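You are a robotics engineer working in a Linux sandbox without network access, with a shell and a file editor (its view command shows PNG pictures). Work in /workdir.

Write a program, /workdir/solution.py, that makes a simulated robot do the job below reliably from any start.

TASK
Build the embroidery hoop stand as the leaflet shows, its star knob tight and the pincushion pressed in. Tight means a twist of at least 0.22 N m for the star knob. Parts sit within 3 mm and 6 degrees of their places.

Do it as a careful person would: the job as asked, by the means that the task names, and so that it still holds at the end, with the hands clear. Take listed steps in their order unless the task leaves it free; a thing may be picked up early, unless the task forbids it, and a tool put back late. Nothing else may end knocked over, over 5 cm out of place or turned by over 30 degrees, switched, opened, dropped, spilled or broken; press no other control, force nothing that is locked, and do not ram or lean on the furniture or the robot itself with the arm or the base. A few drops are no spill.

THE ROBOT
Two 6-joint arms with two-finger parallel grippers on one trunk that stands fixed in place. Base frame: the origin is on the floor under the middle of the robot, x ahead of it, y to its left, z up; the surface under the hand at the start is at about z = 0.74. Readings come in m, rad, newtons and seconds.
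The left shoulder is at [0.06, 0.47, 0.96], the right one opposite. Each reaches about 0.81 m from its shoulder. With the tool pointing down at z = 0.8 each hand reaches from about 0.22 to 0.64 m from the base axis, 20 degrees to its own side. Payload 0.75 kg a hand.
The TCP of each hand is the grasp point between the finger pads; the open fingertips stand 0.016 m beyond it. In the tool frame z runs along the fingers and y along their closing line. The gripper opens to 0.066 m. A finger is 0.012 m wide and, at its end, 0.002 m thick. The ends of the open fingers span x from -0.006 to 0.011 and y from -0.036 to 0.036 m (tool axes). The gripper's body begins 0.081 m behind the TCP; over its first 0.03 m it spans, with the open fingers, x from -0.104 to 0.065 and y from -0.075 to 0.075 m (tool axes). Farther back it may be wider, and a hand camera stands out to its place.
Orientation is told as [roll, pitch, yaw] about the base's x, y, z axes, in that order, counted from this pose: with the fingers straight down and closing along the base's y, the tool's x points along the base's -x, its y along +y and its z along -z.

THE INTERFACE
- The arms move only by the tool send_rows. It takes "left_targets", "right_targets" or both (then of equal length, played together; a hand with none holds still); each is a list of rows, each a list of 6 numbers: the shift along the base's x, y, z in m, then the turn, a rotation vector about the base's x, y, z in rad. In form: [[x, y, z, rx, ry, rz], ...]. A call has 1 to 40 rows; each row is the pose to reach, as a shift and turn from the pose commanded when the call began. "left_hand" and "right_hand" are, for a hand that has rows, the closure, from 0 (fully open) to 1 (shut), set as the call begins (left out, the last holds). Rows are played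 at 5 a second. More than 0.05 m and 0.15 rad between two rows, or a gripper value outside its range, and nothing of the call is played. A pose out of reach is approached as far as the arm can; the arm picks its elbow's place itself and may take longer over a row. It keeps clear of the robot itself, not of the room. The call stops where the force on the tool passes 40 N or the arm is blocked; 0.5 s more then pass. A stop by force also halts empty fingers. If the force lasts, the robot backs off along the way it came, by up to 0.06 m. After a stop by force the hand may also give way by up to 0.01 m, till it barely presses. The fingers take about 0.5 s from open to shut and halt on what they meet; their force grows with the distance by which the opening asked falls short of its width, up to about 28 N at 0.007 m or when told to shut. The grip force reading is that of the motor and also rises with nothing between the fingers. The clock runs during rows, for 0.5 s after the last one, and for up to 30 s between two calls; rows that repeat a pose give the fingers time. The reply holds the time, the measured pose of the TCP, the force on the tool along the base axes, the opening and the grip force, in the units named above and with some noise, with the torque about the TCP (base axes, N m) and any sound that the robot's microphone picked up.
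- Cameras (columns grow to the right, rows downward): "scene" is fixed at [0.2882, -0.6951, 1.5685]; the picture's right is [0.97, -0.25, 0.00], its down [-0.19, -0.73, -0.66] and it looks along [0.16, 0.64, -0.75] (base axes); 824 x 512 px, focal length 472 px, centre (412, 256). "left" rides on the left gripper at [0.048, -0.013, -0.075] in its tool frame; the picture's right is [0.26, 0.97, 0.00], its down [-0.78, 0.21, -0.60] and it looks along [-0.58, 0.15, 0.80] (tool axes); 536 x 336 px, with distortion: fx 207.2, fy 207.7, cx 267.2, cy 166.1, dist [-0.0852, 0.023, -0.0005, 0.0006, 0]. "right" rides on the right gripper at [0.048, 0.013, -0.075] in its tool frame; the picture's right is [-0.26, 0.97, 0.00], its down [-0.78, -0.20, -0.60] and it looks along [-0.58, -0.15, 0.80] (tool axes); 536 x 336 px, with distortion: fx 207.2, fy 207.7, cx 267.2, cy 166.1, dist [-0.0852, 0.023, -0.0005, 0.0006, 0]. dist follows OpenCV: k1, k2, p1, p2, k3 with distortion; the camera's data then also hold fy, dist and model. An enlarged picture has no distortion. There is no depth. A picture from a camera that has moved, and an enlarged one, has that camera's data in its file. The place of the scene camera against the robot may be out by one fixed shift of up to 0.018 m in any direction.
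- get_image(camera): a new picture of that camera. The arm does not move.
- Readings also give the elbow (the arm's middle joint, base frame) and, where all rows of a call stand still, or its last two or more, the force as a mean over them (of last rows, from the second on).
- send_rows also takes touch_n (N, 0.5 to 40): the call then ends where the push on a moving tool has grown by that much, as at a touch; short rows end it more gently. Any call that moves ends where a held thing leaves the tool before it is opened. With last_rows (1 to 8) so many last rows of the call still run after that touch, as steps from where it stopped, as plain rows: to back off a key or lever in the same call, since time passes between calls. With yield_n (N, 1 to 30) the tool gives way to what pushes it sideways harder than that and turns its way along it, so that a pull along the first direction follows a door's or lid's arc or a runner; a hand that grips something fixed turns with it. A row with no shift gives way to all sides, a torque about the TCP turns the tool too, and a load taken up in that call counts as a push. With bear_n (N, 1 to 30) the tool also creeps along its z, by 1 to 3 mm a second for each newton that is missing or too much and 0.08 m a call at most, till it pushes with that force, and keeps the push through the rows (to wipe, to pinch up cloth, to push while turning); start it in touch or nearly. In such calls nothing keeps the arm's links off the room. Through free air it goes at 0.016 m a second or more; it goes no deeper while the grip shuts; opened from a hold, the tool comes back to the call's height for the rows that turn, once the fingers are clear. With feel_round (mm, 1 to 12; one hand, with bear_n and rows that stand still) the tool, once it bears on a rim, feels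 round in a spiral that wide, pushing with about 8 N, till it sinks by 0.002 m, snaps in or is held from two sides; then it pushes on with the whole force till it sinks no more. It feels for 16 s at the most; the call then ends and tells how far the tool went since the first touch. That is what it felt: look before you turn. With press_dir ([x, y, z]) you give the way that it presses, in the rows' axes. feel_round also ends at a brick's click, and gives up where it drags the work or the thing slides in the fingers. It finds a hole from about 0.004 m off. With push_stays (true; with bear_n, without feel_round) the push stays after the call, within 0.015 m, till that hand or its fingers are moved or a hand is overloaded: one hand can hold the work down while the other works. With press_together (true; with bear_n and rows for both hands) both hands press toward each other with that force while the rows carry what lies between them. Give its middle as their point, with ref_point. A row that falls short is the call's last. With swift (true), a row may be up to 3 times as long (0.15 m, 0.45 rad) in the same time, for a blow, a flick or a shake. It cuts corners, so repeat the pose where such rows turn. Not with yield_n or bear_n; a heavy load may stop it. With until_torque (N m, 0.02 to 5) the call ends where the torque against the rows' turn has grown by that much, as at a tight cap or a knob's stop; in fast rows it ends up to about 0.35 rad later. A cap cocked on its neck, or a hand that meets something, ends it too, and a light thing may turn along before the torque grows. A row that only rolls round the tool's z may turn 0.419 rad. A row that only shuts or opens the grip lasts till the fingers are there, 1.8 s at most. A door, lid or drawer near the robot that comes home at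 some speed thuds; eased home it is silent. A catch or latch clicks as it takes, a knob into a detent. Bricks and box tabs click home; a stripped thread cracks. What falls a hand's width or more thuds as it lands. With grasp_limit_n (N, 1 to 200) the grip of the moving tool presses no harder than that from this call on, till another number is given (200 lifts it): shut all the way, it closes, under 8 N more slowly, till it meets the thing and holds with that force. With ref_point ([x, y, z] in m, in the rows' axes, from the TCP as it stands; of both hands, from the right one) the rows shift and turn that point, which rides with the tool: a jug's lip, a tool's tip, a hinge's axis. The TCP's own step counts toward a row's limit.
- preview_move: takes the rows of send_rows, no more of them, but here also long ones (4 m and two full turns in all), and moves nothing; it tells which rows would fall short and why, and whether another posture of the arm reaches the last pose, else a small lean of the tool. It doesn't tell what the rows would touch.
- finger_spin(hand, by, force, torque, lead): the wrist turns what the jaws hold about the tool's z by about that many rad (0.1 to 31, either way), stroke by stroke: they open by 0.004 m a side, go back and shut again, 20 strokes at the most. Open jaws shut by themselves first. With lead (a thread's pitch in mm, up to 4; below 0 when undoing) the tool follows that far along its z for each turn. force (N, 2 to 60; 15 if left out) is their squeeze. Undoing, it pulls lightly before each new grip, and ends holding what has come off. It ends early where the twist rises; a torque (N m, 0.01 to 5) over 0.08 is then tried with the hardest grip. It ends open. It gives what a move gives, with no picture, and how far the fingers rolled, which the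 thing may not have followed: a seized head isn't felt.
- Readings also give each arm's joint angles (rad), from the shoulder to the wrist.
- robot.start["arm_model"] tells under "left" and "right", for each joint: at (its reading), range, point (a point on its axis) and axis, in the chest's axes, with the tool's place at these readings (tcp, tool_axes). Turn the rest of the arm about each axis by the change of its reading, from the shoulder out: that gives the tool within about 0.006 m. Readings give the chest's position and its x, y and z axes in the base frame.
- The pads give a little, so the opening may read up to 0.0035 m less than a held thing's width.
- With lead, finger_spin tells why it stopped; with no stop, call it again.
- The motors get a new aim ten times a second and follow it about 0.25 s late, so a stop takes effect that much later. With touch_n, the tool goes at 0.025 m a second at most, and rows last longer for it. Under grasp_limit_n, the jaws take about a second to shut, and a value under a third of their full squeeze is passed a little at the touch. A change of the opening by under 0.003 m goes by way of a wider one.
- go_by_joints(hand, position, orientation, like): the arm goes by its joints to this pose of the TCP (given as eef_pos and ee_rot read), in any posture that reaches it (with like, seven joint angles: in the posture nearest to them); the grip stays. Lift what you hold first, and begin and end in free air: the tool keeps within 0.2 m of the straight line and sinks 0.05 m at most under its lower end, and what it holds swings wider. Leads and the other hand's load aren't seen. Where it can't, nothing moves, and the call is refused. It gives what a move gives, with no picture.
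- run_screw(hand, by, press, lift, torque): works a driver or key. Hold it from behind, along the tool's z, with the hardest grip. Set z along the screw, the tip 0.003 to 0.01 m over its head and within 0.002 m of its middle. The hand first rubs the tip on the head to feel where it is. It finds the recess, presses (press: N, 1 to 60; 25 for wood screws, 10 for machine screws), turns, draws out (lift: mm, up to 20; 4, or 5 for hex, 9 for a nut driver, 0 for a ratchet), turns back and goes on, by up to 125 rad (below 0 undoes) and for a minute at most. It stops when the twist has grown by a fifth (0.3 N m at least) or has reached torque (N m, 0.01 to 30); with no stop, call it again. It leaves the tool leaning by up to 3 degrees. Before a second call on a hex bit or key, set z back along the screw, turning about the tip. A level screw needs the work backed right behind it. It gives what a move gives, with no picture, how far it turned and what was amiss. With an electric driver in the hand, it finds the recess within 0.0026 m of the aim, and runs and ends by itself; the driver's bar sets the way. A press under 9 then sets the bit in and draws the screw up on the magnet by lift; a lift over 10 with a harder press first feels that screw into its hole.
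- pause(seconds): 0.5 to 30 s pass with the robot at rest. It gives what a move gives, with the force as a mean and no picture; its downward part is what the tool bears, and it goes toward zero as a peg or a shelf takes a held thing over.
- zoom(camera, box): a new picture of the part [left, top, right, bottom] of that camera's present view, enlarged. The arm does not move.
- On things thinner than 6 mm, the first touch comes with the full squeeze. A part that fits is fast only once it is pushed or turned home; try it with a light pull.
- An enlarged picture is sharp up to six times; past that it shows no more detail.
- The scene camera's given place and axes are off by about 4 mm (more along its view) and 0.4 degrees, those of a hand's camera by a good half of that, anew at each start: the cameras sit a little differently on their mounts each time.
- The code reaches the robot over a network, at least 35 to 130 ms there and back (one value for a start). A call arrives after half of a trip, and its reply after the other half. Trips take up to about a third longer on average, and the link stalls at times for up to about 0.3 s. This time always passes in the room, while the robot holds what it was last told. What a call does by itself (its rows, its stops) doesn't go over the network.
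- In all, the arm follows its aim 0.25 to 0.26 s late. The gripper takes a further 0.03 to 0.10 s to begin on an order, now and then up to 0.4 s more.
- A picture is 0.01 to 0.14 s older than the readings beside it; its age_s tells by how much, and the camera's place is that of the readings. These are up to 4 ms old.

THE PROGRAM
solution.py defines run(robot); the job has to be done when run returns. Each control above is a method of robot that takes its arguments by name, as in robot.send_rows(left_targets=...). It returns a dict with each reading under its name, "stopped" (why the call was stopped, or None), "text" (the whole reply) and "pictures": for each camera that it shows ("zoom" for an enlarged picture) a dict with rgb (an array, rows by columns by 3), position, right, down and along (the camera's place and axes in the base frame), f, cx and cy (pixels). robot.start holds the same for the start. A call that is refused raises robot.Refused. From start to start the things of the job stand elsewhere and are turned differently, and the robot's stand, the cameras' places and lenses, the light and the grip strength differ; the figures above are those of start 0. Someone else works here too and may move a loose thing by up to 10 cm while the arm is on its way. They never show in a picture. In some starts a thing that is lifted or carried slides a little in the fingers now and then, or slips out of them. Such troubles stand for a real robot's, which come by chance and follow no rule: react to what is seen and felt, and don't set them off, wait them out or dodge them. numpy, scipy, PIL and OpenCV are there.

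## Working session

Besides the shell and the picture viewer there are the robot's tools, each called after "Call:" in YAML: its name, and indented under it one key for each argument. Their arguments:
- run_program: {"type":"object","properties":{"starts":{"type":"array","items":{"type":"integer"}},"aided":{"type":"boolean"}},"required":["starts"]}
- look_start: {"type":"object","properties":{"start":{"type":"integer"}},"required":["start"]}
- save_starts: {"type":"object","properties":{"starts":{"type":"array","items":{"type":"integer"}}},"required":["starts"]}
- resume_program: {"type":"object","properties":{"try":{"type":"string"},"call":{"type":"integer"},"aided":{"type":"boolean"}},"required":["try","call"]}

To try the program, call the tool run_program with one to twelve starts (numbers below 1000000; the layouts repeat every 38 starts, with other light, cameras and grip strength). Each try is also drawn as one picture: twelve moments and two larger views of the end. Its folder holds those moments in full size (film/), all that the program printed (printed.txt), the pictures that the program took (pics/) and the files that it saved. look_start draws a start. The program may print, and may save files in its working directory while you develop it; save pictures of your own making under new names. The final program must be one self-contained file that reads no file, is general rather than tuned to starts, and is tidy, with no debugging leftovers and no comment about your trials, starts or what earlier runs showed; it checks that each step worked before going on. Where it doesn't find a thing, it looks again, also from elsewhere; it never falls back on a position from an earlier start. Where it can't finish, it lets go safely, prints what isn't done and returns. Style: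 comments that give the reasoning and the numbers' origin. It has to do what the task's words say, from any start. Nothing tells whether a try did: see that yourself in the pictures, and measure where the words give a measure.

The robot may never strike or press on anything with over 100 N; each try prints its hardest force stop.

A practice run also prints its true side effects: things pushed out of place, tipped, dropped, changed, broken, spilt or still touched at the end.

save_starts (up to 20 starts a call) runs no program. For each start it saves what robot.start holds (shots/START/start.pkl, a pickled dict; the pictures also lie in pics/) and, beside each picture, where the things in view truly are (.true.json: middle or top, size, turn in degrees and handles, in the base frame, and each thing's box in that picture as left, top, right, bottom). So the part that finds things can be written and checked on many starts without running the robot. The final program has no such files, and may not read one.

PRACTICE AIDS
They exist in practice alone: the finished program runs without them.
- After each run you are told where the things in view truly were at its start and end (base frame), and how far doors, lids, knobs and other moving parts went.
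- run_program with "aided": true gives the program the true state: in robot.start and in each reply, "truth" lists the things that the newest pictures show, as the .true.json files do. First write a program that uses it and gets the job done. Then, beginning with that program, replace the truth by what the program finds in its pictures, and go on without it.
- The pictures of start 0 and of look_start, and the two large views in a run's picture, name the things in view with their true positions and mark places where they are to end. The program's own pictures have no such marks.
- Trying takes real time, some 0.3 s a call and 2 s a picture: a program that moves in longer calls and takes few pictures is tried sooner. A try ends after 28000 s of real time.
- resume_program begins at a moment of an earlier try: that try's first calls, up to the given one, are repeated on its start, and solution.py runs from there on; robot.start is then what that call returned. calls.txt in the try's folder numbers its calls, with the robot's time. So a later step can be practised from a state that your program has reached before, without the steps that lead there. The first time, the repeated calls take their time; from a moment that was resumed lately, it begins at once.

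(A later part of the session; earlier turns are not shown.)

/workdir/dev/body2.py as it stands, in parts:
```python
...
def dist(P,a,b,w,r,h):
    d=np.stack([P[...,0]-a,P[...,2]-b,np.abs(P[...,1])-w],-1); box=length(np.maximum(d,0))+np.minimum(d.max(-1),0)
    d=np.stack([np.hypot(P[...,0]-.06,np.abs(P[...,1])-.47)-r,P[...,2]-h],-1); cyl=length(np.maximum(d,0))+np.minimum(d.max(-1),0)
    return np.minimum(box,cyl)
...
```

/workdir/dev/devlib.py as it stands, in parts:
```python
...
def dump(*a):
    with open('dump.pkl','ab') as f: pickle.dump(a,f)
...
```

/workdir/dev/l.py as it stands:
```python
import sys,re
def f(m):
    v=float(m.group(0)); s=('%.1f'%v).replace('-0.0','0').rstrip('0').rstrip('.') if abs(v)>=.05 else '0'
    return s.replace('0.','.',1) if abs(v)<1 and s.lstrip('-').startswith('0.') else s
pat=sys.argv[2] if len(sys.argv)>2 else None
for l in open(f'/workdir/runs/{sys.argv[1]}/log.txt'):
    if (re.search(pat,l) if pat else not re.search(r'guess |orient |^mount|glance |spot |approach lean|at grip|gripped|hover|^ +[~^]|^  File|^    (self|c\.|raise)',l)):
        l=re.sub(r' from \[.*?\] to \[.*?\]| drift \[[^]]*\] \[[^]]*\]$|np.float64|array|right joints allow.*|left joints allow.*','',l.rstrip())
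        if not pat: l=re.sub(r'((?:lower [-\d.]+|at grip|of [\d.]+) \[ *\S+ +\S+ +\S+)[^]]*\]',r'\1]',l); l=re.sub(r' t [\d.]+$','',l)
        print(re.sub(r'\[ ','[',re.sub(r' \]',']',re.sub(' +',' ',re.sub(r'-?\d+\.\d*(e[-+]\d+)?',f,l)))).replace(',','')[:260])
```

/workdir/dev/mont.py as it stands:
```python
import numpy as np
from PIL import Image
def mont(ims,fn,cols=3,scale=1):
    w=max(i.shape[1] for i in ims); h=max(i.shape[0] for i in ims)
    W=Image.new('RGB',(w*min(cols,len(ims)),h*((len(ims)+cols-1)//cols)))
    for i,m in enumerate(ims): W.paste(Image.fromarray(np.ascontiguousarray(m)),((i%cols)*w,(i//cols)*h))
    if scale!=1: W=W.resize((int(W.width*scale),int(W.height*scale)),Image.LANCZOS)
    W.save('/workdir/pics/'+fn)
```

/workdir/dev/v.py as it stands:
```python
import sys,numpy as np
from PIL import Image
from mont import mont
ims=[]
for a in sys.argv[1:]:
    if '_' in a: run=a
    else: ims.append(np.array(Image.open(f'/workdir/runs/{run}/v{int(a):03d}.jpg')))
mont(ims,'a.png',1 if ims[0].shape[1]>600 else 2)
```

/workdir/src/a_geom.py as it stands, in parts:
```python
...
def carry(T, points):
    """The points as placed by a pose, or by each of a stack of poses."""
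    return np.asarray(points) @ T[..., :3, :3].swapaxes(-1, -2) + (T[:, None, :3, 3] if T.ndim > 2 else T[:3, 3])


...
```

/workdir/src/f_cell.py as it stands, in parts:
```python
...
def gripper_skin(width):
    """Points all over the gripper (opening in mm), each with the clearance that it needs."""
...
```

```bash
cd /workdir/dev; cat > body3.py <<'E'
import io,contextlib
with contextlib.redirect_stdout(io.StringIO()): from body2 import *
np.set_printoptions(precision=3)
P=carry(T,gripper_skin(66)[:,:3]); print(len(gripper_skin(66)))
for m in (0,.02):
    f=lambda x:dist(P,*x[:5]).min(1)-m
    o=least_squares(f,[.17,.84,.62,.1,.9],loss='soft_l1',f_scale=.004); print(m,o.x,np.percentile(f(o.x),[0,2,10,50,90,98,100]))
e=f(o.x)
for i in np.argsort(-e)[:8]: print(e[i].round(3),P[i][dist(P[i],*o.x).argmin()],R[i][3])
E
python body3.py; sed -n '/^class Shape/,/^class Body/p' ../src/b_shape.py | grep -n 'def \|"""' | head -50; sed -n '/^class Body/,$p' ../src/b_shape.py
```

```text
550
0 [0.17  0.84  0.62  0.101 0.9  ] [-0.013 -0.008 -0.004  0.     0.004  0.007  0.024]
0.02 [0.152 0.825 0.606 0.082 0.888] [-0.015 -0.01  -0.006  0.     0.004  0.007  0.016]
0.016 [0.12  0.534 0.924] [ 0.769 -0.307  2.57  -0.836  0.946 -1.985]
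0.01 [ 0.145 -0.543  0.889] [-0.988  0.431  2.381  1.173  1.069  1.707]
0.008 [ 0.143 -0.538  0.899] [-0.396 -0.607  2.581  0.049  1.037  0.223]
0.007 [0.163 0.217 0.85 ] [-1.093  0.402  2.127  0.51   0.4   -2.653]
0.007 [ 0.18  -0.188  0.828] [ 1.191  0.39   2.134 -0.765  0.602  0.91 ]
0.007 [ 0.178 -0.579  0.834] [-0.722  0.168  2.484  0.38   0.364  1.152]
0.007 [ 0.177 -0.037  0.835] [ 1.315  0.715  1.542 -0.446  0.501 -1.032]
0.007 [ 0.179 -0.01   0.826] [ 1.27   0.693  1.68  -0.73   0.35   0.928]
2:    """A solid made of convex pieces (given in mm), with points along its edges.
6:    """
8:    def __init__(self, spacing):
13:    def _between(self, a, b):
17:    def _add(self, distance, paint):
25:    def hull(self, corners, paint):
26:        """The convex hull of the corners; without a paint it is cut away."""
38:    def box(self, x, y, z, paint):
41:    def lathe(self, profile, paint, at=(0, 0), lobes=0.0, smooth=False):
42:        """A convex, anticlockwise (radius, height) profile turned about a vertical axis.
46:        """
53:        def ring(r, z, angle):
77:        def distance(P):
84:    def rod(self, r, z0, z1, paint, at=(0, 0), bore=0.0, bevel=(0, 0)):
85:        """A cylinder or tube, with bevels at its lower and upper outer edge."""
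90:    def distance(self, P):
91:        """Signed distance of points from the surface (a lower bound near corners)."""
97:    def done(self):
98:        """Drop the edges that are buried or cut away, by probing all round each."""
123:    def sketch(self):
124:        """A few edge points with their tangents, the main paint, and 32 points each within and just round the shape."""
136:    def edges(self, eye):
137:        """Rows of (point, tangent, outward, is outline) for the edges that face the eye."""
145:    def hides(self, P, eye, margin=0.0):
146:        """Which of the points are hidden from the eye by this shape grown by margin."""
class Body:
    """Something with a pose in its parent's frame, or in the room's if it has none."""

    def __init__(self, name, shape=None, local=np.eye(4), parent=None, margin=0.0):
        self.name, self.shape, self.local, self.parent = name, shape, local, parent
        self.home = local  # where on its parent it was put
        self.margin = margin  # how much larger than its shape it may look
        self.plain = 0.56  # true matches bear out 0.6 to 0.8 of the edges, false ones up to 0.5

    @property
    def T(self):
        return self.local if self.parent is None else self.parent.T @ self.local

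    @property
    def centre(self):
        return carry(self.T, self.shape.centre)

    @property
    def points(self):
        return carry(self.T, self.shape.points)

    def chain(self):
        return [self] + (self.parent.chain() if self.parent else [])

    def attach(self, parent, T=None):
        """Let it ride on another body, or on none, from where it is or from the pose T."""
        T = self.T if T is None else T
        self.parent = parent
        self.home = self.local = T if parent is None else inverse(parent.T) @ T

    def distance(self, P):
        return self.shape.distance(carry(inverse(self.T), P))
```

```bash
cd /workdir/dev; python - <<'E'
import pickle,numpy as np
np.set_printoptions(precision=2,suppress=True,linewidth=200)
f=open('../runs/021_start12/dump.pkl','rb'); D=[]
try:
    while 1: D.append(pickle.load(f))
except EOFError: pass
bad=[i for i,d in enumerate(D) if d[0]=='sent' and np.abs(d[2]-d[3]).max()>.5]
for d in D[bad[0]-2:bad[0]+3]+D[-14:-8]: print(d[1],d[2],d[3],d[5],d[7])
E
cd ..; python dev/l.py 021_start12 'glance pincushion|look_for pincushion' | cut -c1-160;  python dev/l.py 021_start14 . | sed -n '/== carry washer/,/== drag/p' | grep -v 'guess\|orient\|approach' | cut -c1-150; grep -a '== carry' runs/021_start14/log.txt | head -8 | cut -c1-140; python dev/v.py 021_start12 11 17
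```

```text
right [ 1.38  0.43  2.43 -1.32  0.86 -0.66] [ 1.39  0.27  2.44 -1.19  0.93 -0.86] [1.2, 1.3, 3.8] None
right [ 1.4   0.5   2.43 -1.38  0.86 -0.56] [ 1.4   0.26  2.45 -1.19  0.94 -0.87] [1.4, 1.4, 4.0] None
right [ 1.4   0.64  2.43 -1.51  0.83 -0.37] [ 1.4   0.25  2.47 -1.18  0.94 -0.88] [-1.8, -1.3, 3.8] None
right [ 1.4   0.64  2.43 -1.54  0.82 -0.34] [ 1.39  0.26  2.45 -1.2   0.93 -0.85] [-1.1, 1.8, 4.5] None
right [ 1.4   0.64  2.43 -1.54  0.82 -0.34] [ 1.39  0.26  2.46 -1.2   0.92 -0.85] [0.9, 3.4, -2.2] None
right [ 1.52  0.49  0.01 -1.19  1.07  2.25] [ 1.52  0.5   0.02 -1.19  1.07  2.25] [0.6, -0.7, 0.1] None
left [-0.05 -0.2   1.01  0.04  2.2   0.04] [-0.05 -0.2   1.02  0.04  2.2   0.04] [2.7, 0.3, 3.7] None
left [-0.05 -0.04  0.61  0.05  2.42  0.04] [-0.05 -0.2   1.02  0.04  2.2   0.04] [-3.2, 0.8, -6.3] None
right [ 1.52  0.49  0.01 -1.19  1.07  2.25] [ 1.52  0.5   0.02 -1.19  1.07  2.25] [0.4, -1.1, -0.7] None
left [-0.05 -0.2   1.01  0.04  2.2   0.04] [-0.05 -0.2   1.02  0.04  2.2   0.04] [0.0, 0.5, -0.9] None
left [-0.05 -0.03  0.61  0.05  2.42  0.04] [-0.05 -0.2   1.02  0.04  2.2   0.04] [-2.7, -0.1, -4.7] None
v11 glance pincushion [32.4 61.3 32.4 61.3] drift [.3 0 -1.1 0 0 0] moved [-.6 .1 .1 0 0 3.5]
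 look_for pincushion [.5 -.2 .8] .1 5 (([527.5 -245.7 768.5]) (.8) (.2))
v13 glance pincushion [27.4 61.2 27.4 61.2] drift [.1 0 -.6 0 0 0] moved [-.3 0 0 0 0 -1.9]
 look_for pincushion [.5 -.2 .8] .1 5 (([527.6 -245.8 768.3]) (.9) (.3))
v15 glance pincushion [34.2 60.2 34.2 60.2] drift [.1 -.1 -.5 0 0 0] moved [-.2 .2 0 0 0 -.7]
 look_for pincushion [.5 -.2 .8] .1 5 (([527.6 -245.7 768.4]) (.8) (.8))
v17 glance pincushion [42.9 61.3 42.9 61.3] drift [0 0 -.8 0 0 0] moved [-.1 .1 .1 0 0 5.4]
v22 glance pincushion [79.5 203 84.9 30.4] drift [-.1 .2 -.8 .3 0 0] moved [.4 -.6 0 -.1 0 .1]
== carry washer cost 1.1 right tilt 0 call 144 t 308.7
v7 glance washer [75.6 91.7 75.6 91.7] drift [.2 .1 0 0 0 0] moved [-.5 -.2 0 0 0 -.6]
 at grip [1.4 1.4 3.1 .5 -.3 -.1] open 49
 at grip [.3 1.1 1.6 .3 0 .2] open 49
 at grip [0 .1 .4 .1 0 -.2] open 49
 gripped 26.4 of 27.2 [.6 1 .8 .3 -.1 -.2] t 331.5
 down [-.4 -.2 .6] F [-3.3 -7.4 .5] w 26.4 t 339.9
slide [-.1 .1 0 0 0 -.5] cost 13.7 reach [.6 .7] ['dark arm' 'column']
== carry dark arm cost 3.4 left tilt 0 call 157 t 342.6
v8 glance dark arm [78.6 150.2 78.6 150.2] drift [.1 .1 .1 0 0 0] moved [-.2 -.1 -.2 -.1 .1 -.1]
 at grip [.8 -1.4 2.1 .3 0 .3] open 54
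 at grip [.4 -.3 1.3 .6 .2 -.1] open 54
 gripped 30.9 of 32 [.3 -1.2 1.2 .3 .3 -.1] t 361.4
 down [1.8 -.1 -.1] F [-.4 1.7 .3] w 30.8 t 369.8
slide [-.1 .1 0 0 0 -.5] cost 13.7 reach [.6 .7] ['dark arm' 'column']
== carry dark arm cost 2.9 left tilt 0 call 169 t 372.7
v9 glance dark arm [80 166.1 80 166.1] drift [.1 0 .1 .2 0 0] moved [-.3 0 0 -.1 0 .1]
 at grip [.3 -1 .1 -.2 -.2 0] open 54
 gripped 30.8 of 32 [.3 -.6 .3 -.1 -.2 0] t 390.7
 down [-.7 .6 -.5] F [-.7 1.1 .7] w 30.8 t 403.4
slide [-.1 .1 0 0 0 -.5] cost 13.7 reach [.6 .7] ['dark arm' 'column']
== carry dark arm cost 2.9 left tilt 0 call 182 t 406.4
v10 glance dark arm [85.6 149.5 85.6 149.5] drift [-.1 .1 -.1 -.1 -.1 0] moved [.2 -.1 0 0 0 .4]
 at grip [.3 .3 .6 .1 0 0] open 54
 gripped 30.8 of 32 [-.1 .3 .7 .1 .2 .1] t 419.9
 down [-.4 .5 -.3] F [-5.6 3.5 .2] w 30.8 t 427.3
slide [-.1 .1 0 0 0 -.5] cost 13.7 reach [.6 .7] ['dark arm' 'column']
== carry dark arm cost 2.9 left tilt 0 call 193 t 430.2
v11 glance dark arm [85.4 148.9 85.4 148.9] drift [.4 0 0 -.1 -.1 0] moved [-1 0 0 0 0 -.1]
 at grip [.4 -.7 2.1 -.3 -.1 .2] open 54
 at grip [.7 .3 1.5 -.1 -.1 -.2] open 54
 gripped 30.7 of 32 [.9 -.1 1.6 -.2 -.2 -.3] t 445.2
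 down [1.2 0 .3] F [2 -1.3 .5] w 30.7 t 452.8
slide [-.1 .1 0 0 0 -.5] cost 13.7 reach [.6 .7] ['dark arm' 'column']
== carry dark arm cost 2.9 left tilt 0 call 205 t 455.7
v12 glance dark arm [85.7 151.7 85.7 151.7] drift [-.1 .1 0 -.1 0 0] moved [.3 -.3 0 0 0 0]
 at grip [.6 .1 1.2 0 0 -.1] open 54
 gripped 30.7 of 32 [-.1 .5 1.3 .1 .1 0] t 468.6
 down [-.1 .1 .4] F [-8.3 4.9 1.8] w 30.7 t 476
slide [-.1 .1 0 0 0 -.5] cost 13.7 reach [.6 .7] ['dark arm' 'column']
== carry dark arm cost 2.9 left tilt 0 call 216 t 478.9
v13 glance dark arm [85.5 149.8 85.5 149.8] drift [.2 .1 -.2 -.1 -.1 0] moved [-.5 -.2 0 0 0 -.1]
 at grip [.1 .1 1.6 .1 .2 -.1] open 54
 gripped 30.9 of 32 [-.1 -.2 1.7 .1 .2 -.2] t 492.1
 down [-.8 .3 .1] F [2.9 -.9 1.9] w 30.9 t 499.4
slide [-.1 .1 0 0 0 -.5] cost 13.7 reach [.6 .7] ['dark arm' 'column']
== carry dark arm cost 2.9 left tilt 0 call 227 t 502.4
v14 glance dark arm [86.2 150.8 86.2 150.8] drift [-.3 .1 .1 -.1 -.1 0] moved [.7 -.4 0 0 0 .2]
 at grip [1 -.3 1.8 -.3 -.3 -.1] open 54
 gripped 30.8 of 32 [1.1 -.7 1.9 -.4 -.3 -.2] t 515.2
 down [-1 .4 -.2] F [-2 .6 .5] w 30.8 t 522.6
slide [-.1 .1 0 0 0 -.5] cost 13.7 reach [.6 .7] ['dark arm' 'column']
== carry dark arm cost 2.9 left tilt 0 call 238 t 525.5
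v15 glance dark arm [85.5 165.7 85.5 165.7] drift [0 -.1 0 -.1 -.1 0] moved [.1 .2 0 0 0 -.4]
 at grip [.4 -.4 1.9 -.4 -.2 -.1] open 54
 gripped 31.2 of 32 [.4 -.6 2 -.5 -.1 -.1] t 538
 down [.3 .3 -.3] F [-1.9 1.3 2.1] w 31.2 t 545.5
slide [-.1 .1 0 0 0 -.5] cost 13.7 reach [.6 .7] ['dark arm' 'column']
== carry dark arm cost 2.9 left tilt 0 call 249 t 548.5
v16 glance dark arm [85.5 151.2 85.5 151.2] drift [.1 0 .2 -.1 -.1 0] moved [-.3 .1 0 0 0 -.3]
 at grip [-.4 .3 -.1 -.1 .2 -.3] open 54
 gripped 30.6 of 32 [-.9 .5 .2 0 .4 -.3] t 561.8
 down [0 1.1 -.4] F [-6.3 3.2 0] w 30.6 t 569.2
slide [-.1 0 0 0 0 -.5] cost 13.4 reach [.6 .7] ['knob' 'column']
== carry knob cost .7 right tilt 0 call 260 t 572.1
v17 glance knob [75.4 111.8 75.4 111.8] drift [0 -.2 -2 .2 -.1 0] moved [0 .4 .1 -.1 0 .4]
 at grip [.6 -.1 1.5 .2 0 .1] open 59
 gripped 36.1 of 37 [.6 -.1 1.5 .2 0 .1] t 586
 down [1.3 1.8 2.1] F [3 3.2 3] w 36.1 t 594.8
slide [-.1 0 0 0 0 -.5] cost 13.4 reach [.6 .7] ['knob' 'column']
== carry knob cost .7 right tilt 0 call 271 t 597.7
v18 glance knob [76.8 120.7 76.8 120.7] drift [-.1 -.1 -2 .2 .1 0] moved [.1 .3 .1 -.1 0 .1]
 at grip [.8 1.7 2 .4 -.1 .3] open 59
 gripped 36 of 37 [.7 1.6 2.1 .3 -.1 .3] t 610.8
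 down [-.3 .5 1.9] F [-6.3 -7 2.3] w 36 t 618.6
slide [-.1 0 0 0 0 -.5] cost 9.4 reach [.6 .7] ['column']
== carry column cost 1.9 right tilt 20 call 282 t 621.5
v19 glance column [64.1 111.5 64.1 111.5] drift [.1 .1 .4 -.1 -.2 0] moved [-.1 -.4 0 0 .1 .4]
 at grip [-.8 -.3 .5 0 .2 .1] open 66
 gripped 39.1 of 41.6 [-.5 1.1 .5 .4 .1 .1] t 642.1
 down [.8 1.4 0] F [1 2 1.1] w 39.1 t 651.5
slide [-.1 0 0 0 0 -.5] cost 5.4 reach [.6 .7] []
== drag 4 left tilt 50 call 294 t 654.7
== carry washer cost 1 left tilt 10 gates call 494 t 1036.8
v55 glance washer [77.2 93.2 77.2 93.2] drift [0 .1 -.1 0 -.1 0] moved [.1 -.3 0 0 0 -1.8]
 at grip [-.2 .6 2.6 -.2 .1 -.1] open 49
 at grip [.3 .8 .5 -.3 0 .2] open 49
 gripped 26.9 of 27.2 [-.3 1.1 .3 -.3 .2 .3] t 1057
 spot 2.5 [0 -.2 .1]
v56 watch WIDE off [1.8 3.6 31.8 .2 -.3 0] sup [.7 .8 .7 .8] slid .5
 hover [.1 3.6 22.7] F [-7.9 7.4 -.8] w 26.9 t 1070.7
v57 watch off [-.6 5 22.2 .4 .3 0] sup [.7 .8 .8 .8] slid 1
 peck 17.2 [-.5 .8 12.9] F [2.1 -.2 -.2] w 26.9 t 1075.4
v58 watch off [-.4 .7 12.7 -.8 .4 0] sup [.8 .8 .8 .7] slid .2
 sink 0 [-.4 1.1 7.5] F [-7 5.7 -1.4] w 26.9 t 1077.8
 sink 0 [-.3 1.1 .8] F [-1.5 1.2 -1.8] w 26.9 t 1079.5
v59 watch WIDE off [.1 .5 -.2 .2 .2 0] sup [.8 .7 .8 .8] slid .4
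== carry knob cost .6 left tilt 20 gates call 520 t 1082.4
v60 glance knob [72.4 130.6 72.4 130.6] drift [.2 -.1 -1.4 .1 .1 0] moved [-.6 .2 .1 0 -.1 .6]
 at grip [.1 .3 2 -.4 0 -.1] open 59
 gripped 35.9 of 37 [.7 .6 2 -.2 -.1 -.2] t 1097.8
 spot 1.9 [0 -.2 .1]
v61 watch WIDE off [5.2 4.7 12.9 1.3 -.3 0] sup [.8 .6 .7 .8] slid .3
 hover [1.4 2 7.4] F [4.6 -3.7 -.9] w 35.9 t 1108.9
v62 watch off [1.9 2.8 7 .7 -.8 0] sup [.7 .5 .7 .8] slid .3
 peck 4.4 [.1 .2 3] F [1 -1.8 1.4] w 35.9 t 1112
 wriggle [-.8 1 -.6] F [.5 -1.8 -1.1] w 35.9 t 1116.4
v63 watch off [.1 .8 -.6 1.4 -1.6 0] sup [.6 .5 .7 .8] slid .9
v64 watch WIDE off [-.2 .5 -.4 1.1 -.5 0] sup [.7 .7 .7 .8] slid .4
== tighten 1 .1 left call 543 t 1120.1
v65 glance knob [73.8 446.9 62.4 64] drift [.1 0 -.2 -.2 -.1 0] moved [-.1 -.1 0 .1 0 -.2]
 at grip [.5 -1.1 2.5 -.8 -.2 .1] open 59
 at grip [-.9 1.2 1.3 -.2 .2 -.4] open 59
 gripped 36.3 of 37 [-.5 1.2 1.3 -.3 .1 -.3] t 1139.3
 twist False q6 214 tq 9 F [5.1 -5.3 8.6] [0 -1 24.5] w 36.3 t 1144.3
 twist False q6 2745 tq 13 F [-5.8 4.6 9.6] [-1.7 .8 23.8] w 36.3 t 1148.9
 twist False q6 97 tq 11 F [9.6 -10.4 11.1] [-.7 -.1 21.2] w 35.9 t 1167.7
 twist False q6 2740 tq 15 F [3.8 -3.6 8.7] [-.9 .6 19.9] w 35.9 t 1172.3
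 twist False q6 98 tq 10 F [3.5 -3.3 7.4] [-1.2 1.2 14.3] w 36.6 t 1191.7
 twist False q6 2747 tq 10 F [-1 0 10] [-2.9 2.9 12.8] w 36.5 t 1196.3
 twist False q6 89 tq 18 F [3.6 -4 6.4] [-2.4 3 8.7] w 34.4 t 1215.2
 twist False q6 2746 tq 9 F [-2 1.4 9.3] [-4.3 4.6 7] w 34.2 t 1220.1
 twist False q6 86 tq 58 F [3.4 -5.4 8.6] [-4.1 5 3.9] w 34.4 t 1238.5
 nip q6 93 tq 54 None
 spot 2.6 [0 -.2 .1]
v66 watch WIDE off [-.5 .8 1.7 1 .7 0] sup [.4 .6 .7 .8] slid .5
== carry leg cost 2.4 right tilt 45 gates call 587 t 1247.6
v67 glance leg [82.9 93.3 82.9 93.3] drift [-.1 .2 .8 0 .2 0] moved [.1 -.4 0 0 0 0]
 at grip [.8 -1.1 .8 -.3 -.5 .2] open 36
 gripped 12.4 of 14 [1.3 -1.1 .9 -.3 -.5 .3] t 1264
 spot 2.3 [.1 .2 .1]
v68 watch WIDE off [-2.4 .3 41.5 0 .7 0] sup [.8 .7 .7 .6] slid .1 LOW knob 48/38
 hover [-1.7 -2.1 12.9] F [-6.1 -8 -.9] w 12.4 t 1282.3
v69 watch off [-2.7 -2 12.5 -.8 .4 0] sup [.7 .6 .7 .6] slid .7 LOW knob 34/55
 peck 11 [-.4 -.8 8.2] F [-2.5 -2.7 .5] w 12.4 t 1285.5
v70 watch off [-.4 -.9 7.9 -.4 -.4 0] sup [.8 .6 .7 .6] slid .2 LOW knob 36/56
 sink 0 [-.6 -1.3 1.3] F [.1 -.5 .5] w 12.4 t 1288.1
v71 watch WIDE off [.1 -.2 -.6 0 .1 0] sup [.7 .7 .7 .6] slid .4 LOW knob 40/76
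== carry leg cost 1.4 right tilt 30 gates call 611 t 1291.8
v72 glance leg [76.9 109.7 76.9 109.7] drift [-.1 0 .7 0 .1 0] moved [.3 0 0 0 0 -.2]
 at grip [.6 -.8 .3 -.3 .2 .1] open 36
 gripped 12.6 of 14 [1 -.7 .6 -.2 0 .2] t 1309
 spot 2.1 [0 .3 .1]
v73 watch WIDE off [-4.5 1.1 42.8 .1 .1 0] sup [.8 .7 .7 .7] slid .2 LOW knob 44/42
 hover [-.2 -2.5 14.1] F [-7.4 -9.6 -1.9] w 12.6 t 1319.8
v74 watch off [0 -2.8 13.8 -.6 0 0] sup [.8 .8 .7 .6] slid .5 LOW knob 28/117
 peck 11 [-.6 -1.6 4.8] F [-1.9 -1.9 -.9] w 12.6 t 1323
v75 watch off [-.2 -.5 4.4 -.8 .4 0] sup [.8 .8 .7 .6] slid .3 LOW knob 36/113
 sink 0 [-.8 -.8 1.2] F [-5.1 -6.4 -1.8] w 12.6 t 1325.2
v76 watch WIDE off [0 0 -.5 -.5 .1 0] sup [.8 .7 .7 .7] slid .8 LOW knob 43/41
== carry leg cost 1 right tilt 30 gates call 633 t 1328.8
v77 glance leg [78 109.7 78 109.7] drift [-.2 0 .7 0 .1 0] moved [.4 .1 0 0 0 -.7]
 at grip [-.3 -.2 .6 -.3 .4 .5] open 35
 gripped 12.7 of 14 [.2 -.3 .5 -.3 .4 .3] t 1341.8
 spot 2.1 [0 .2 .1]
v78 watch WIDE off [-2.6 -1.6 42.1 .3 -.1 0] sup [.8 .7 .7 .7] slid .3
 hover [1.6 -2.8 15.1] F [-.1 -1.4 -1.3] w 12.7 t 1354.8
v79 watch off [1 -3.5 14.6 -.2 -.2 0] sup [.8 .8 .7 .7] slid .4 LOW knob 42/167
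 peck 11 [-1.3 -2.2 4.1] F [-.2 -2.2 -1.9] w 12.7 t 1358.1
v80 watch off [-.5 0 3.8 -.2 .5 0] sup [.8 .8 .7 .7] slid .2 LOW knob 43/165
 sink 0 [-.6 -1.9 .3] F [-2.1 -3.1 .3] w 12.7 t 1360.4
v81 watch WIDE off [-.4 .1 -.5 -.3 .1 0] sup [.8 .7 .7 .7] slid .1
== carry leg cost .4 right tilt 10 gates call 655 t 1364
v82 glance leg [78.5 94.2 78.5 94.2] drift [.1 .1 .9 0 0 0] moved [-.1 -.3 -.1 0 0 -.3]
 at grip [.8 .7 1.1 .1 -.2 .2] open 36
 gripped 12.6 of 14 [.7 .8 1.2 .2 -.2 .4] t 1379.3
 spot 2 [0 .3 .1]
v83 watch WIDE off [-2.7 -.3 41.6 .3 .6 0] sup [.8 .6 .7 .7] slid .3 LOW knob 42/99
 hover [-2.5 0 16] F [-7.4 -10.4 -1.5] w 12.6 t 1396.3
v84 watch off [-2.4 0 16.3 .2 .4 0] sup [.8 .7 .7 .6] slid .8 LOW knob 38/175
 peck 11 [.7 -.3 8.9] F [-1.8 -1.6 1.1] w 12.6 t 1399.6
 wriggle [.6 -.4 6.6] F [-2.3 -5.8 -2] w 12.6 t 1404
v85 watch off [-.4 -.8 6.2 -.7 .8 0] sup [.8 .7 .7 .6] slid .1 LOW knob 40/169
 sink 0 [.1 -.1 .1] F [4.7 7.2 1.7] w 12.6 t 1406.4
v86 watch WIDE off [0 .2 -.4 .1 -.2 0] sup [.8 .6 .7 .7] slid .7 LOW knob 43/97
== carry inner hoop cost .1 left tilt 0 gates call 678 t 1410.2
v87 glance inner hoop [78.2 235.9 78.2 235.9] drift [.1 0 .2 0 0 0] moved [-.2 .1 0 0 0 .1]
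 at grip [-.7 1 -.2 -.5 .2 -.2] open 29
 gripped 5.5 of 7 [-1.5 .7 .2 -.5 .5 -.3] t 1424.5
 spot 1.6 [0 -.2 .1]
v88 watch WIDE off [-4.6 -.4 18.8 .5 .7 -2] sup [.7 .7 .7 .7] slid .1 LOW knob 45/103
 hover [-1.5 1.5 14] F [3.1 -3.2 -1] w 5.5 t 1442.4
v89 watch off [-1.6 .6 13.7 -.1 .1 -.1] sup [.7 .8 .7 .7] slid .4 LOW knob 42/116
 peck 10 [-.9 1.2 4.6] F [3.1 -3.8 -.5] w 5.5 t 1445.9
v90 watch off [-.7 1.5 4.4 .5 .5 -.1] sup [.8 .8 .7 .7] slid .2 LOW knob 45/101
 sink 0 [-1.9 2.2 -.4] F [.4 1.5 -2] w 5.5 t 1448.3
v91 watch WIDE off [-.3 .5 -.3 .1 0 -.1] sup [.8 .7 .7 .8] slid .1
== carry outer hoop cost 1.1 right tilt 20 gates call 701 t 1451.3
v92 glance outer hoop [82.2 140.2 82.2 140.2] drift [.1 .3 -.3 -.1 .3 0] moved [-.2 -.8 0 0 -.1 0]
 at grip [.8 .3 .7 .4 -.4 .3] open 28
 gripped 5.3 of 6.2 [.9 0 .7 .3 -.4 .2] t 1466.8
 spot 2 [.1 .2 .1]
v93 watch WIDE off [-.5 -1.6 27.9 -.6 -.1 -1.1] sup [.7 .7 .7 .7] slid .5
 hover [.8 -1.5 18.9] F [-1.8 -2.4 -1.1] w 5.3 t 1485.5
v94 watch off [.6 -1.7 17.9 -.4 .1 -.1] sup [.7 .7 .7 .7] slid .2 LOW knob 47/49
 peck 14 [-.1 -1.6 10.9] F [-7.8 -13 -1.9] w 5.3 t 1489
v95 watch off [-.4 -1.3 11.1 -.7 .5 .2] sup [.7 .6 .8 .7] slid .2
v96 watch WIDE off [-.1 .1 .1 .2 0 -.1] sup [.7 .8 .7 .7] slid .1 LOW knob 48/43
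BUILT
END 1503.9 calls 728 pics 235 cpu 153 22:50:18
== carry washer cost 1.1 right tilt 0 from [0.36 0.   0.74] to [ 0.31 -0.02  0.74]  call 144 t 308.7
== carry dark arm cost 3.4 left tilt 0 from [0.41 0.18 0.75] to [0.41 0.22 0.76]  call 157 t 342.6
== carry dark arm cost 2.9 left tilt 0 from [0.41 0.22 0.76] to [0.41 0.22 0.76]  call 169 t 372.7
== carry dark arm cost 2.9 left tilt 0 from [0.41 0.22 0.76] to [0.41 0.22 0.76]  call 182 t 406.4
== carry dark arm cost 2.9 left tilt 0 from [0.41 0.22 0.76] to [0.41 0.22 0.76]  call 193 t 430.2
== carry dark arm cost 2.9 left tilt 0 from [0.41 0.22 0.76] to [0.41 0.22 0.76]  call 205 t 455.7
== carry dark arm cost 2.9 left tilt 0 from [0.41 0.22 0.76] to [0.41 0.22 0.76]  call 216 t 478.9
== carry dark arm cost 2.9 left tilt 0 from [0.41 0.22 0.76] to [0.41 0.22 0.76]  call 227 t 502.4
```

View /workdir/pics/a.png

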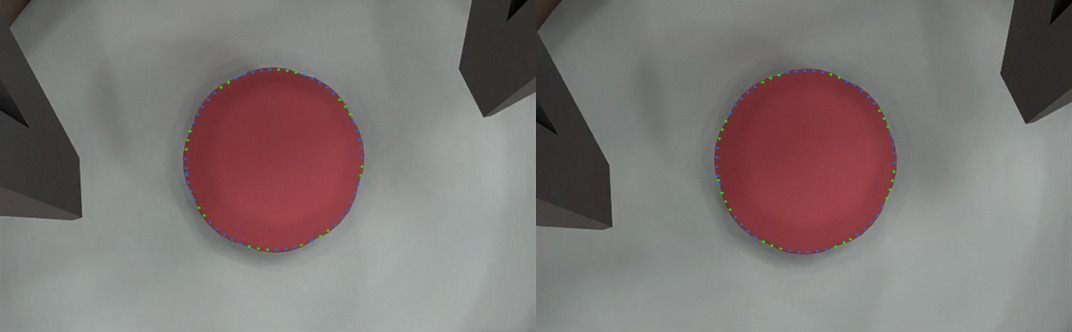

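```bash
cd /workdir/dev; python - <<'E'
import pickle,numpy as np
np.set_printoptions(precision=2,suppress=True,linewidth=200)
f=open('../runs/021_start12/dump.pkl','rb'); D=[]
try:
    while 1: D.append(pickle.load(f))
except EOFError: pass
D=[d for d in D if d[0]=='sent' and d[1]=='right']
bad=[i for i,d in enumerate(D) if abs(d[3][5])>2.93]
for d in D[bad[0]-1:bad[0]+3]: print(d[2],d[3])
bad=[i for i,d in enumerate(D) if abs(d[3][2])<.2]
for d in D[bad[0]-7:bad[0]+1]: print(' ',d[2],d[3])
E
sed -n '/def lathe/,/def rod/p;/def edges/,/def hides/p' ../src/b_shape.py; sed -n '/^class Trace/,/^class Fit/p' ../src/d_vision.py
```

```text
[ 0.05 -0.65  2.11 -0.09  1.45  0.09] [ 0.05 -0.65  2.13 -0.09  1.45  0.09]
[ 1.52  0.63  2.6  -1.76  1.05 -2.9 ] [ 1.52  0.34  2.64 -1.61  1.03  3.07]
[ 1.52  0.73  2.59 -1.83  1.06 -2.8 ] [ 1.52  0.34  2.64 -1.63  1.02  3.06]
[ 1.52  0.87  2.55 -1.88  1.08 -2.69] [ 1.52  0.35  2.62 -1.64  1.02  3.06]
  [ 1.52  0.88  2.53 -1.86  1.07 -2.73] [ 1.53 -0.28  2.19 -1.47  1.03  2.75]
  [ 1.52  0.81  2.55 -1.88  1.08 -2.7 ] [ 1.52 -0.25  2.13 -1.52  1.03  2.85]
  [ 1.52  0.87  2.54 -1.89  1.09 -2.67] [ 1.53 -0.25  2.17 -1.52  1.03  2.85]
  [ 1.52  0.77  2.56 -1.87  1.08 -2.71] [ 1.53 -0.25  2.12 -1.52  1.02  2.85]
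  [ 1.52  0.87  2.54 -1.89  1.09 -2.67] [ 1.53 -0.25  2.17 -1.52  1.03  2.86]
  [ 1.52  0.26  2.54 -1.86  1.07 -2.74] [ 1.52  0.15  1.03 -1.64  1.02  3.05]
  [ 1.52  0.88  2.53 -1.86  1.07 -2.73] [ 1.53 -0.26  1.68 -1.41  1.04  2.61]
  [ 1.53 -0.26  1.67 -1.41  1.04  2.61] [ 1.52  0.5   0.03 -1.25  1.1   2.25]
    def lathe(self, profile, paint, at=(0, 0), lobes=0.0, smooth=False):
        """A convex, anticlockwise (radius, height) profile turned about a vertical axis.

        lobes is the depth of a five-fold wave in the radius; a smooth profile
        has no corners to be seen.
        """
        profile, lobes = np.asarray(profile, float) * MM, lobes * MM
        centre = np.r_[at, 0] * MM
        ends = np.roll(profile, -1, 0)
        normals = unit(ends - profile)[:, ::-1] * [1, -1]
        real = (profile[:, 0] > 0) | (ends[:, 0] > 0)

        def ring(r, z, angle):
            wave = lobes * np.cos(5 * angle)
            along = (r + wave)[:, None] * heading(angle + np.pi / 2) \
                - (5 * lobes * np.sin(5 * angle))[:, None] * heading(angle)
            return centre + (r + wave)[:, None] * heading(angle) + z * EZ, unit(along)

        # A curved face shows an edge only where it turns away from the eye. Keep
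        # the seams between its facets, with the normals to either side.
        for k in np.flatnonzero(profile[:, 0] > 0):
            angles = np.linspace(0, 2 * np.pi, max(14, int(2 * np.pi * profile[k, 0] / self.spacing)), endpoint=False)
            if smooth:
                sides = [nr * heading(angles) + nz * EZ for nr, nz in normals[[k - 1, k]]]
                self._round.append(np.hstack([*ring(*profile[k], angles), *sides]))
            else:
                self._sharp += list(np.hstack(ring(*profile[k], angles)))
        seams = np.arange(72) * 5 * DEG
        for a, b in zip(profile[real], ends[real]):
            dr, dz = unit(b - a)
            for r, z in self._between(a, b) if abs(dz) > 1e-6 else []:
                sides = [unit(np.cross(ring(r, z, angle)[1], dr * heading(angle) + dz * EZ))
                         for angle in (seams - 2.5 * DEG, seams + 2.5 * DEG)]
                self._round.append(np.hstack([ring(r, z, seams)[0], dr * heading(seams) + dz * EZ, *sides]))
        normals, offsets = normals[real], (normals * profile).sum(1)[real, None]

        def distance(P):
            x, y = P[:, 0] - centre[0], P[:, 1] - centre[1]
            r = np.sqrt(x * x + y * y) - (lobes * np.cos(5 * np.arctan2(y, x)) if lobes else 0)
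            return (normals[:, :1] * r + normals[:, 1:] * P[:, 2] - offsets).max(0)

        return self._add(distance, paint)

    def rod(self, r, z0, z1, paint, at=(0, 0), bore=0.0, bevel=(0, 0)):
    def edges(self, eye):
        """Rows of (point, tangent, outward, is outline) for the edges that face the eye."""
        to_eye = unit(eye - self.sharp[:, :3]) * 0.2 * MM
        facing = self.distance(self.sharp[:, :3] + to_eye) > 0
        outline = self.distance(self.sharp[:, :3] - to_eye) > 0
        to_eye = eye - self.seams[:, :3]
        limb = (to_eye * self.seams[:, 9:12]).sum(1) * (to_eye * self.seams[:, 12:]).sum(1) < 0
        return np.vstack([np.c_[self.sharp, outline][facing], np.c_[self.seams[limb, :9], np.ones(limb.sum())]])

    def hides(self, P, eye, margin=0.0):
class Trace:
    """The visible edge points of one body in one view, and the edges found near them."""

    def __init__(self, view, body, blockers):
        self.view, self.body = view, body
        T = body.T
        eye = carry(inverse(T), view.eye)
        edges = body.shape.edges(eye)
        edges = edges[view.holds(view.project(carry(T, edges[:, :3]))[0])]
        starts = edges[:, :3] + 0.2 * MM * edges[:, 6:9]
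        blockers = [b for b in blockers if b is not body and b is not view.camera.parent]
        self.edges = edges[~body.shape.hides(starts, eye) & ~hidden_from(view.eye, carry(T, starts), blockers)]
        self.locate()

    def locate(self):
        view, T = self.view, self.body.T
        self.uv, depth = view.project(carry(T, self.edges[:, :3]))
        along = view.project(carry(T, self.edges[:, :3] + 0.1 * MM * self.edges[:, 3:6]))[0] - self.uv
        self.normal = unit(along)[:, ::-1] * [1, -1]
        self.scale = view.f / depth
        # Points closer together than 6 px tell nothing new, and inner creases
        # are fainter and less sharply placed than outlines.
        spacing = length(along) * self.body.shape.spacing / (0.1 * MM)
        self.share = np.minimum(spacing / 6, 1) * np.where(self.edges[:, 9] > 0, 1, 0.4)

    def look(self, reach):
        """Find the edges in the picture within reach (m) across each point."""
        view = self.view
        self.locate()
        self.reach = np.maximum(reach * self.scale, 2.5)
        level = int(np.clip(np.log2(np.median(self.reach) / 5), 0, 3))
        n = min(int(self.reach.max()) >> level, 16) + 2
        steps = np.arange(-n, n + 1)
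        places = self.uv[:, None] / 2 ** level + steps[:, None] * self.normal[:, None]
        gx, gy = (sample(g, places) for g in view.slopes(level))
        nx, ny = self.normal.T[..., None, None]
        slope = length(gx * nx + gy * ny)
        before, here, after = slope[:, :-2], slope[:, 1:-1], slope[:, 2:]
        clear = np.maximum(here - 1.2 * length(gx * ny - gy * nx)[:, 1:-1], 0)
        peak = (here > before) & (here >= after)
        # Sharpening leaves faint echoes beside a strong edge.
        floor = np.maximum(FAINT, 0.35 * clear.max(1, keepdims=True))
        self.strength = peak * clear ** 2 / (clear ** 2 + floor ** 2)
        fine = 0.5 * (after - before) / np.maximum(2 * here - before - after, 1e-9)
        self.offset = (steps[1:-1] + np.clip(fine, -0.5, 0.5)) * 2 ** level

    def match(self, tightness):
        """Points in the room, their distance (px) from the likeliest edge, and its credit."""
        P = carry(self.body.T, self.edges[:, :3])
        moved = ((self.view.project(P)[0] - self.uv) * self.normal).sum(1)
        gap = self.offset - moved[:, None]
        width = np.maximum(self.reach * tightness, 1.0)[:, None]
        credit = self.strength * np.exp(-0.5 * (gap / width) ** 2)
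        best = np.arange(len(P)), credit.argmax(1)
        return P, gap[best], credit[best]

    def pull(self, P):
        """How a shift of each point in the room moves it across its edge (px per m)."""
        C = self.view.camera.T
        Q = carry(inverse(C), P)
        inward = -(self.normal * Q[:, :2]).sum(1) / Q[:, 2]
        return (np.c_[self.normal, inward] * (self.view.f / Q[:, 2:])) @ C[:3, :3].T


def spread(shift, tilt, yaw=None, height=None):
    """Standard deviations (mm, degrees) of a pose as a twist."""
    return np.r_[np.array([shift, shift, shift if height is None else height]) * MM,
                 np.array([tilt, tilt, tilt if yaw is None else yaw]) * DEG]


def lying(shift, yaw):
    """The spread of something that can only slide on what it lies on."""
    return spread(shift, 0.03, yaw, 0.05)


class Fit:
```

```bash
cd /workdir/dev; cat replay.py dry.py t.py dry.sh; sed -n '/def sketch/,/def edges/p' ../src/b_shape.py; cd ..; python dev/v.py 021_start1 9; python -c "
import cv2; m=cv2.imread('/workdir/pics/a.png'); cv2.imwrite('/workdir/pics/a.png',cv2.resize(m,None,fx=.7,fy=.7,interpolation=cv2.INTER_AREA))"
```

```text
"""Offline replay of a run's recorded readings and pictures (commands are ignored)."""
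from common import *
import json,resource
from PIL import Image
class End(Exception): pass
class Replay:
    class Refused(Exception): pass
    def __init__(s,run):
        s.dir=f'/workdir/runs/{run}'; s.start=pickle.load(open(f'/workdir/shots/{int(run.split("start")[1])}/start.pkl','rb'))
        s.r=dict(s.start,stopped=None,text=''); s.calls=s.t=0
        sent=iter([d for d in dumps(run) if d[0]=='sent']); s.state={}; s.shots=[]; s.files=sorted(int(os.path.basename(f).split('_')[0]) for f in glob.glob(s.dir+'/pics/*zoom.png'))
        for l in open(s.dir+'/calls.txt'):
            n,t,_,what=l.split()[:4]
            if what=='send_rows':
                d=next(sent,None)
                if d: s.state[d[1]]=d
            if what=='zoom': s.shots.append((int(n),dict(s.state)))
    def sync(s):
        s.r=dict(s.r)
        for h in s.hands:
            d=s.shots[0][1].get(h.name)
            if d is None: continue
            T=h.tool(d[3]); q=d[3]; g=1 if h.name=='right' else -1
            s.r[h.name+'_eef_pos']=T[:3,3]; s.r[h.name+'_ee_rot']=Rotation.from_matrix(T[:3,:3]@DOWN).as_euler('xyz')
            s.r[h.name+'_joint angles']=[g*q[0],q[1]-.1955,0,q[2]+.1955,g*q[3],q[4],g*q[5]]
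        return s.r
    def send_rows(s,**k): return s.sync()
    go_by_joints=send_rows
    def zoom(s,**k):
        s.shots.pop(0); n=s.files.pop(0); p=json.load(open(f'{s.dir}/pics/{n:03d}_zoom.json')); p['rgb']=np.array(Image.open(f'{s.dir}/pics/{n:03d}_zoom.png').convert('RGB'))
        return dict(pictures=dict(zoom=p))
class C(Builder):
    def find_again(s,b): print('  again',b.name,'%.2f tilt %.0f'%(b.merit,tilt_of(b.T)/DEG))
    def locate(s,n,*a): print('  MISSING',n); raise End
def mem(): return resource.getrusage(resource.RUSAGE_SELF).ru_maxrss//1024
def stock(run):
    r=Replay(run); c=C(r); r.hands=c.hands
    try: c.take_stock()
    except End: pass
    return c
if __name__=='__main__':
    for run in sys.argv[1:]:
        if run=='-v': continue
        t=time.time(); c=stock(run); print(run,'cpu %.0f mem'%(time.time()-t),mem())
        for h in c.hands: print(h.name,h.errors.round(1))
"""Kinematic dry run of the job on the true layouts (no physics, no pictures)."""
from top import *
import __main__, common
def bodies(s):
    out=[]
    tr=[t for t in truth(s) if t['name'] in KIND]
    for t in tr: out.append(true_body(t)); out[-1].t=t; out[-1].merit=1
    if s==16: out.append(Body('board',SHAPES['board'],upright((.49,-.30,TABLE_Z),-np.pi/2))); out[-1].t=dict(tilt=0)
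    boards=[b for b in out if b.name=='board']
    for b in out:
        if b.t['tilt']>3:
            best=None; bd=min(boards,key=lambda x:length(x.centre-b.centre)); P=b.shape.points
            for a in np.arange(0,360,3)*DEG:
                R=turn(heading(a)*b.t['tilt']*DEG)@b.T[:3,:3]; Q=P@R.T
                at=np.array(b.t['centre'])-R@b.shape.centre; at[2]=TABLE_Z-Q[:,2].min()
                d=bd.distance(Q+at).min()
                if best is None or d>best[0]: best=d,pose(R,at)
            b.local=best[1]
    return out
class Dry:
    class Refused(Exception): pass
    def __init__(s,start):
        s.start=pickle.load(open(f'/workdir/shots/{start}/start.pkl','rb')); s.r=dict(s.start,stopped=None,text='twist'); s.calls=s.pics=s.t=0
    def T(s,h): return pose(Rotation.from_euler('xyz',s.r[h+'_ee_rot']).as_matrix()@DOWN,s.r[h+'_eef_pos'])
    def send_rows(s,**k):
        s.r=dict(s.r); s.calls+=1
        for h in ('left','right'):
            if h+'_targets' in k:
                rows=np.array(k[h+'_targets']); T=nudged(s.T(h),rows[-1]); s.r['time_s']+=.2*len(rows)+.6
                s.r[h+'_eef_pos']=T[:3,3]; s.r[h+'_ee_rot']=Rotation.from_matrix(T[:3,:3]@DOWN).as_euler('xyz')
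                q=s.hands[h=='right'].joints(T); g=1 if h=='right' else -1; s.r[h+'_joint angles']=[g*q[0],q[1]-.1955,0,q[2]+.1955,g*q[3],q[4],g*q[5]]
                if h+'_hand' in k: s.r[h+'_gripper_width']=OPEN*(1-k[h+'_hand']) if k[h+'_hand']<1 else s.width
        return s.r
    def go_by_joints(s,**k): return s.r
    finger_spin=pause=go_by_joints
Hand.aim=lambda s,q,way=0: s.tool(q)
class B(Builder):
    def glance(s,h,p): s.robot.pics+=1
    def watch(s,p,seat,wide=False,play=0): s.robot.pics+=2; return s.offset(p,seat)
    def pinch(s,p,m): s.robot.width=m.grip.width; T=super().pinch(p,m); s.robot.width=0; return T
    def find_again(s,b): b.local=upright((*b.centre[:2],TABLE_Z),yaw_of(b.T)); s.story.append('SHOVE')
    def insert(s,h,seat): super().insert(h,seat); h.held.local=inverse(h.T)@nearest_alike(h.held,seat.T,h.held.T)
    def press_in(s,*a): super().press_in(*a); return True
    def screw_down(s,*a): return True
    def tighten(s,*a): s.story.append('spin %.1f'%s.plan_spin(a[0]).cost); super().tighten(*a); return True
    def carry_out(s,p,m):
        if m.hand: s.story.append('%s%s %s%.0f/%.0f'%(p.name[:6],'' if m.seat.parent and s.all('base')[0] in m.seat.chain() else '*',m.hand.name[0].upper(),tilt_of(m.grip.hold@pose(DOWN))/DEG,m.cost))
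        return super().carry_out(p,m)
    def plan_slide(s,b,f):
        r=super().plan_slide(b,f); P=carry(r[0][-1].T,np.r_[POST,0]*MM); s.story.append('slide %s %s'%(twist_between(b.T,r[0][-1].T)[[0,1,5]],np.array([length((P-h.shoulder)[:2]) for h in s.hands]))); return r
if __name__=='__main__':
  for st in [int(a) for a in sys.argv[1:] if a!='-v']:
    r=Dry(st); r.width=0; c=B(r); r.hands=c.hands; c.story=[]; c.things=bodies(st); c.fence(); c.mark_leg_board(); t=time.time()
    c.brink=np.array([min(min(b.points[:,0].min() for b in c.things)-.003,np.mean([b.centre[0] for b in c.all('board')])-.19),0])
    try: c.build()
    except Lost as e: c.story.append('LOST '+str(e))
    print(st,'t=%.0f calls %d pics %d cpu %.0f:'%(r.r['time_s'],r.calls,r.pics,time.time()-t),', '.join(c.story),flush=True)
from dry import *
def mk(st):
    r=Dry(st); r.width=0; c=B(r); r.hands=c.hands; c.story=[]; c.things=bodies(st); c.fence(); c.mark_leg_board()
    c.brink=np.array([min(min(b.points[:,0].min() for b in c.things)-.003,np.mean([b.centre[0] for b in c.all('board')])-.19),0]); return c
if __name__=='__main__':
  for st in (3,7):
    c=mk(st); p=c.all('pincushion')[0]; b=c.all('base')[0]
    print(st,p.T[:3,3]*1000,'easel',c.no_go[0].points[:,0].min(),[ (t['name'],t['centre'],t['size']) for t in truth(st) if t['name'] not in KIND])
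    print(c.options(p)[0].min(0)); b.local=shifted(b.T,[-.15,0,0]); print(c.options(p)[0].min(0)); c.no_go=[]; print(c.options(p)[0].min(0)); print(c.options(p,roughly=True)[0].min(0))
  c=mk(7); a=c.all('dark arm')[0]; print(a.T[:3,3]*1000,yaw_of(a.T)/DEG,[(o.name,round(gaps(a.shape,a.T[None],o)[0]/MM)) for o in c.things if gaps(a.shape,a.T[None],o)[0]<.05]); print(c.options(a)[0].min(),c.options(a,roughly=True)[0].min()); print(c.plan_shove(a)[2]*1000)
  c=mk(1); a=c.all('pale arm')[0]; print(a.T[:3,3]*1000,yaw_of(a.T)/DEG,[(o.name,round(gaps(a.shape,a.T[None],o)[0]/MM)) for o in c.things if gaps(a.shape,a.T[None],o)[0]<.05]); print(c.options(a)[0].min(),c.options(a,roughly=True)[0].min()); print(c.plan_shove(a)[2]*1000,c.brink)
cd /workdir/dev; export OMP_NUM_THREADS=1; (python dry.py 0 1 2 3 4 5 6 7 8 9 > /tmp/a 2>&1 &  python dry.py 10 11 12 13 14 15 16 17 18 19 > /tmp/b 2>&1; wait); cat /tmp/a /tmp/b | sed -E 's/, [a-z ]+ [LR][0-9]+\/[012]\b//g; s/calls [0-9]+ pics [0-9]+//'
    def sketch(self):
        """A few edge points with their tangents, the main paint, and 32 points each within and just round the shape."""
        rng = np.random.default_rng(0)
        lines = np.vstack([self.sharp[:, :6], rng.permutation(self.seams[:, :6])[::24]])
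        gap = 3 * MM + 0.03 * self.radius
        points = rng.uniform(self.low - gap * np.array([2, 2, 0]), self.high + gap * np.array([2, 2, 0]), (6000, 3))
        distance = self.distance(points)
        inside = points[distance < -1.2 * MM]
        paints = np.array(self.paints)[np.argmin([solid(inside) for solid in self.solids], 0)]
        paint = max(self.paints, key=lambda paint: inside[paints == paint, 2].sum())  # what is on top shows most
        spots = np.vstack([inside[paints == paint][:32], points[(distance > gap) & (distance < 2 * gap)][:32]])
        return lines[np.linspace(0, len(lines) - 1, 64).astype(int)], paint, spots

    def edges(self, eye):
```

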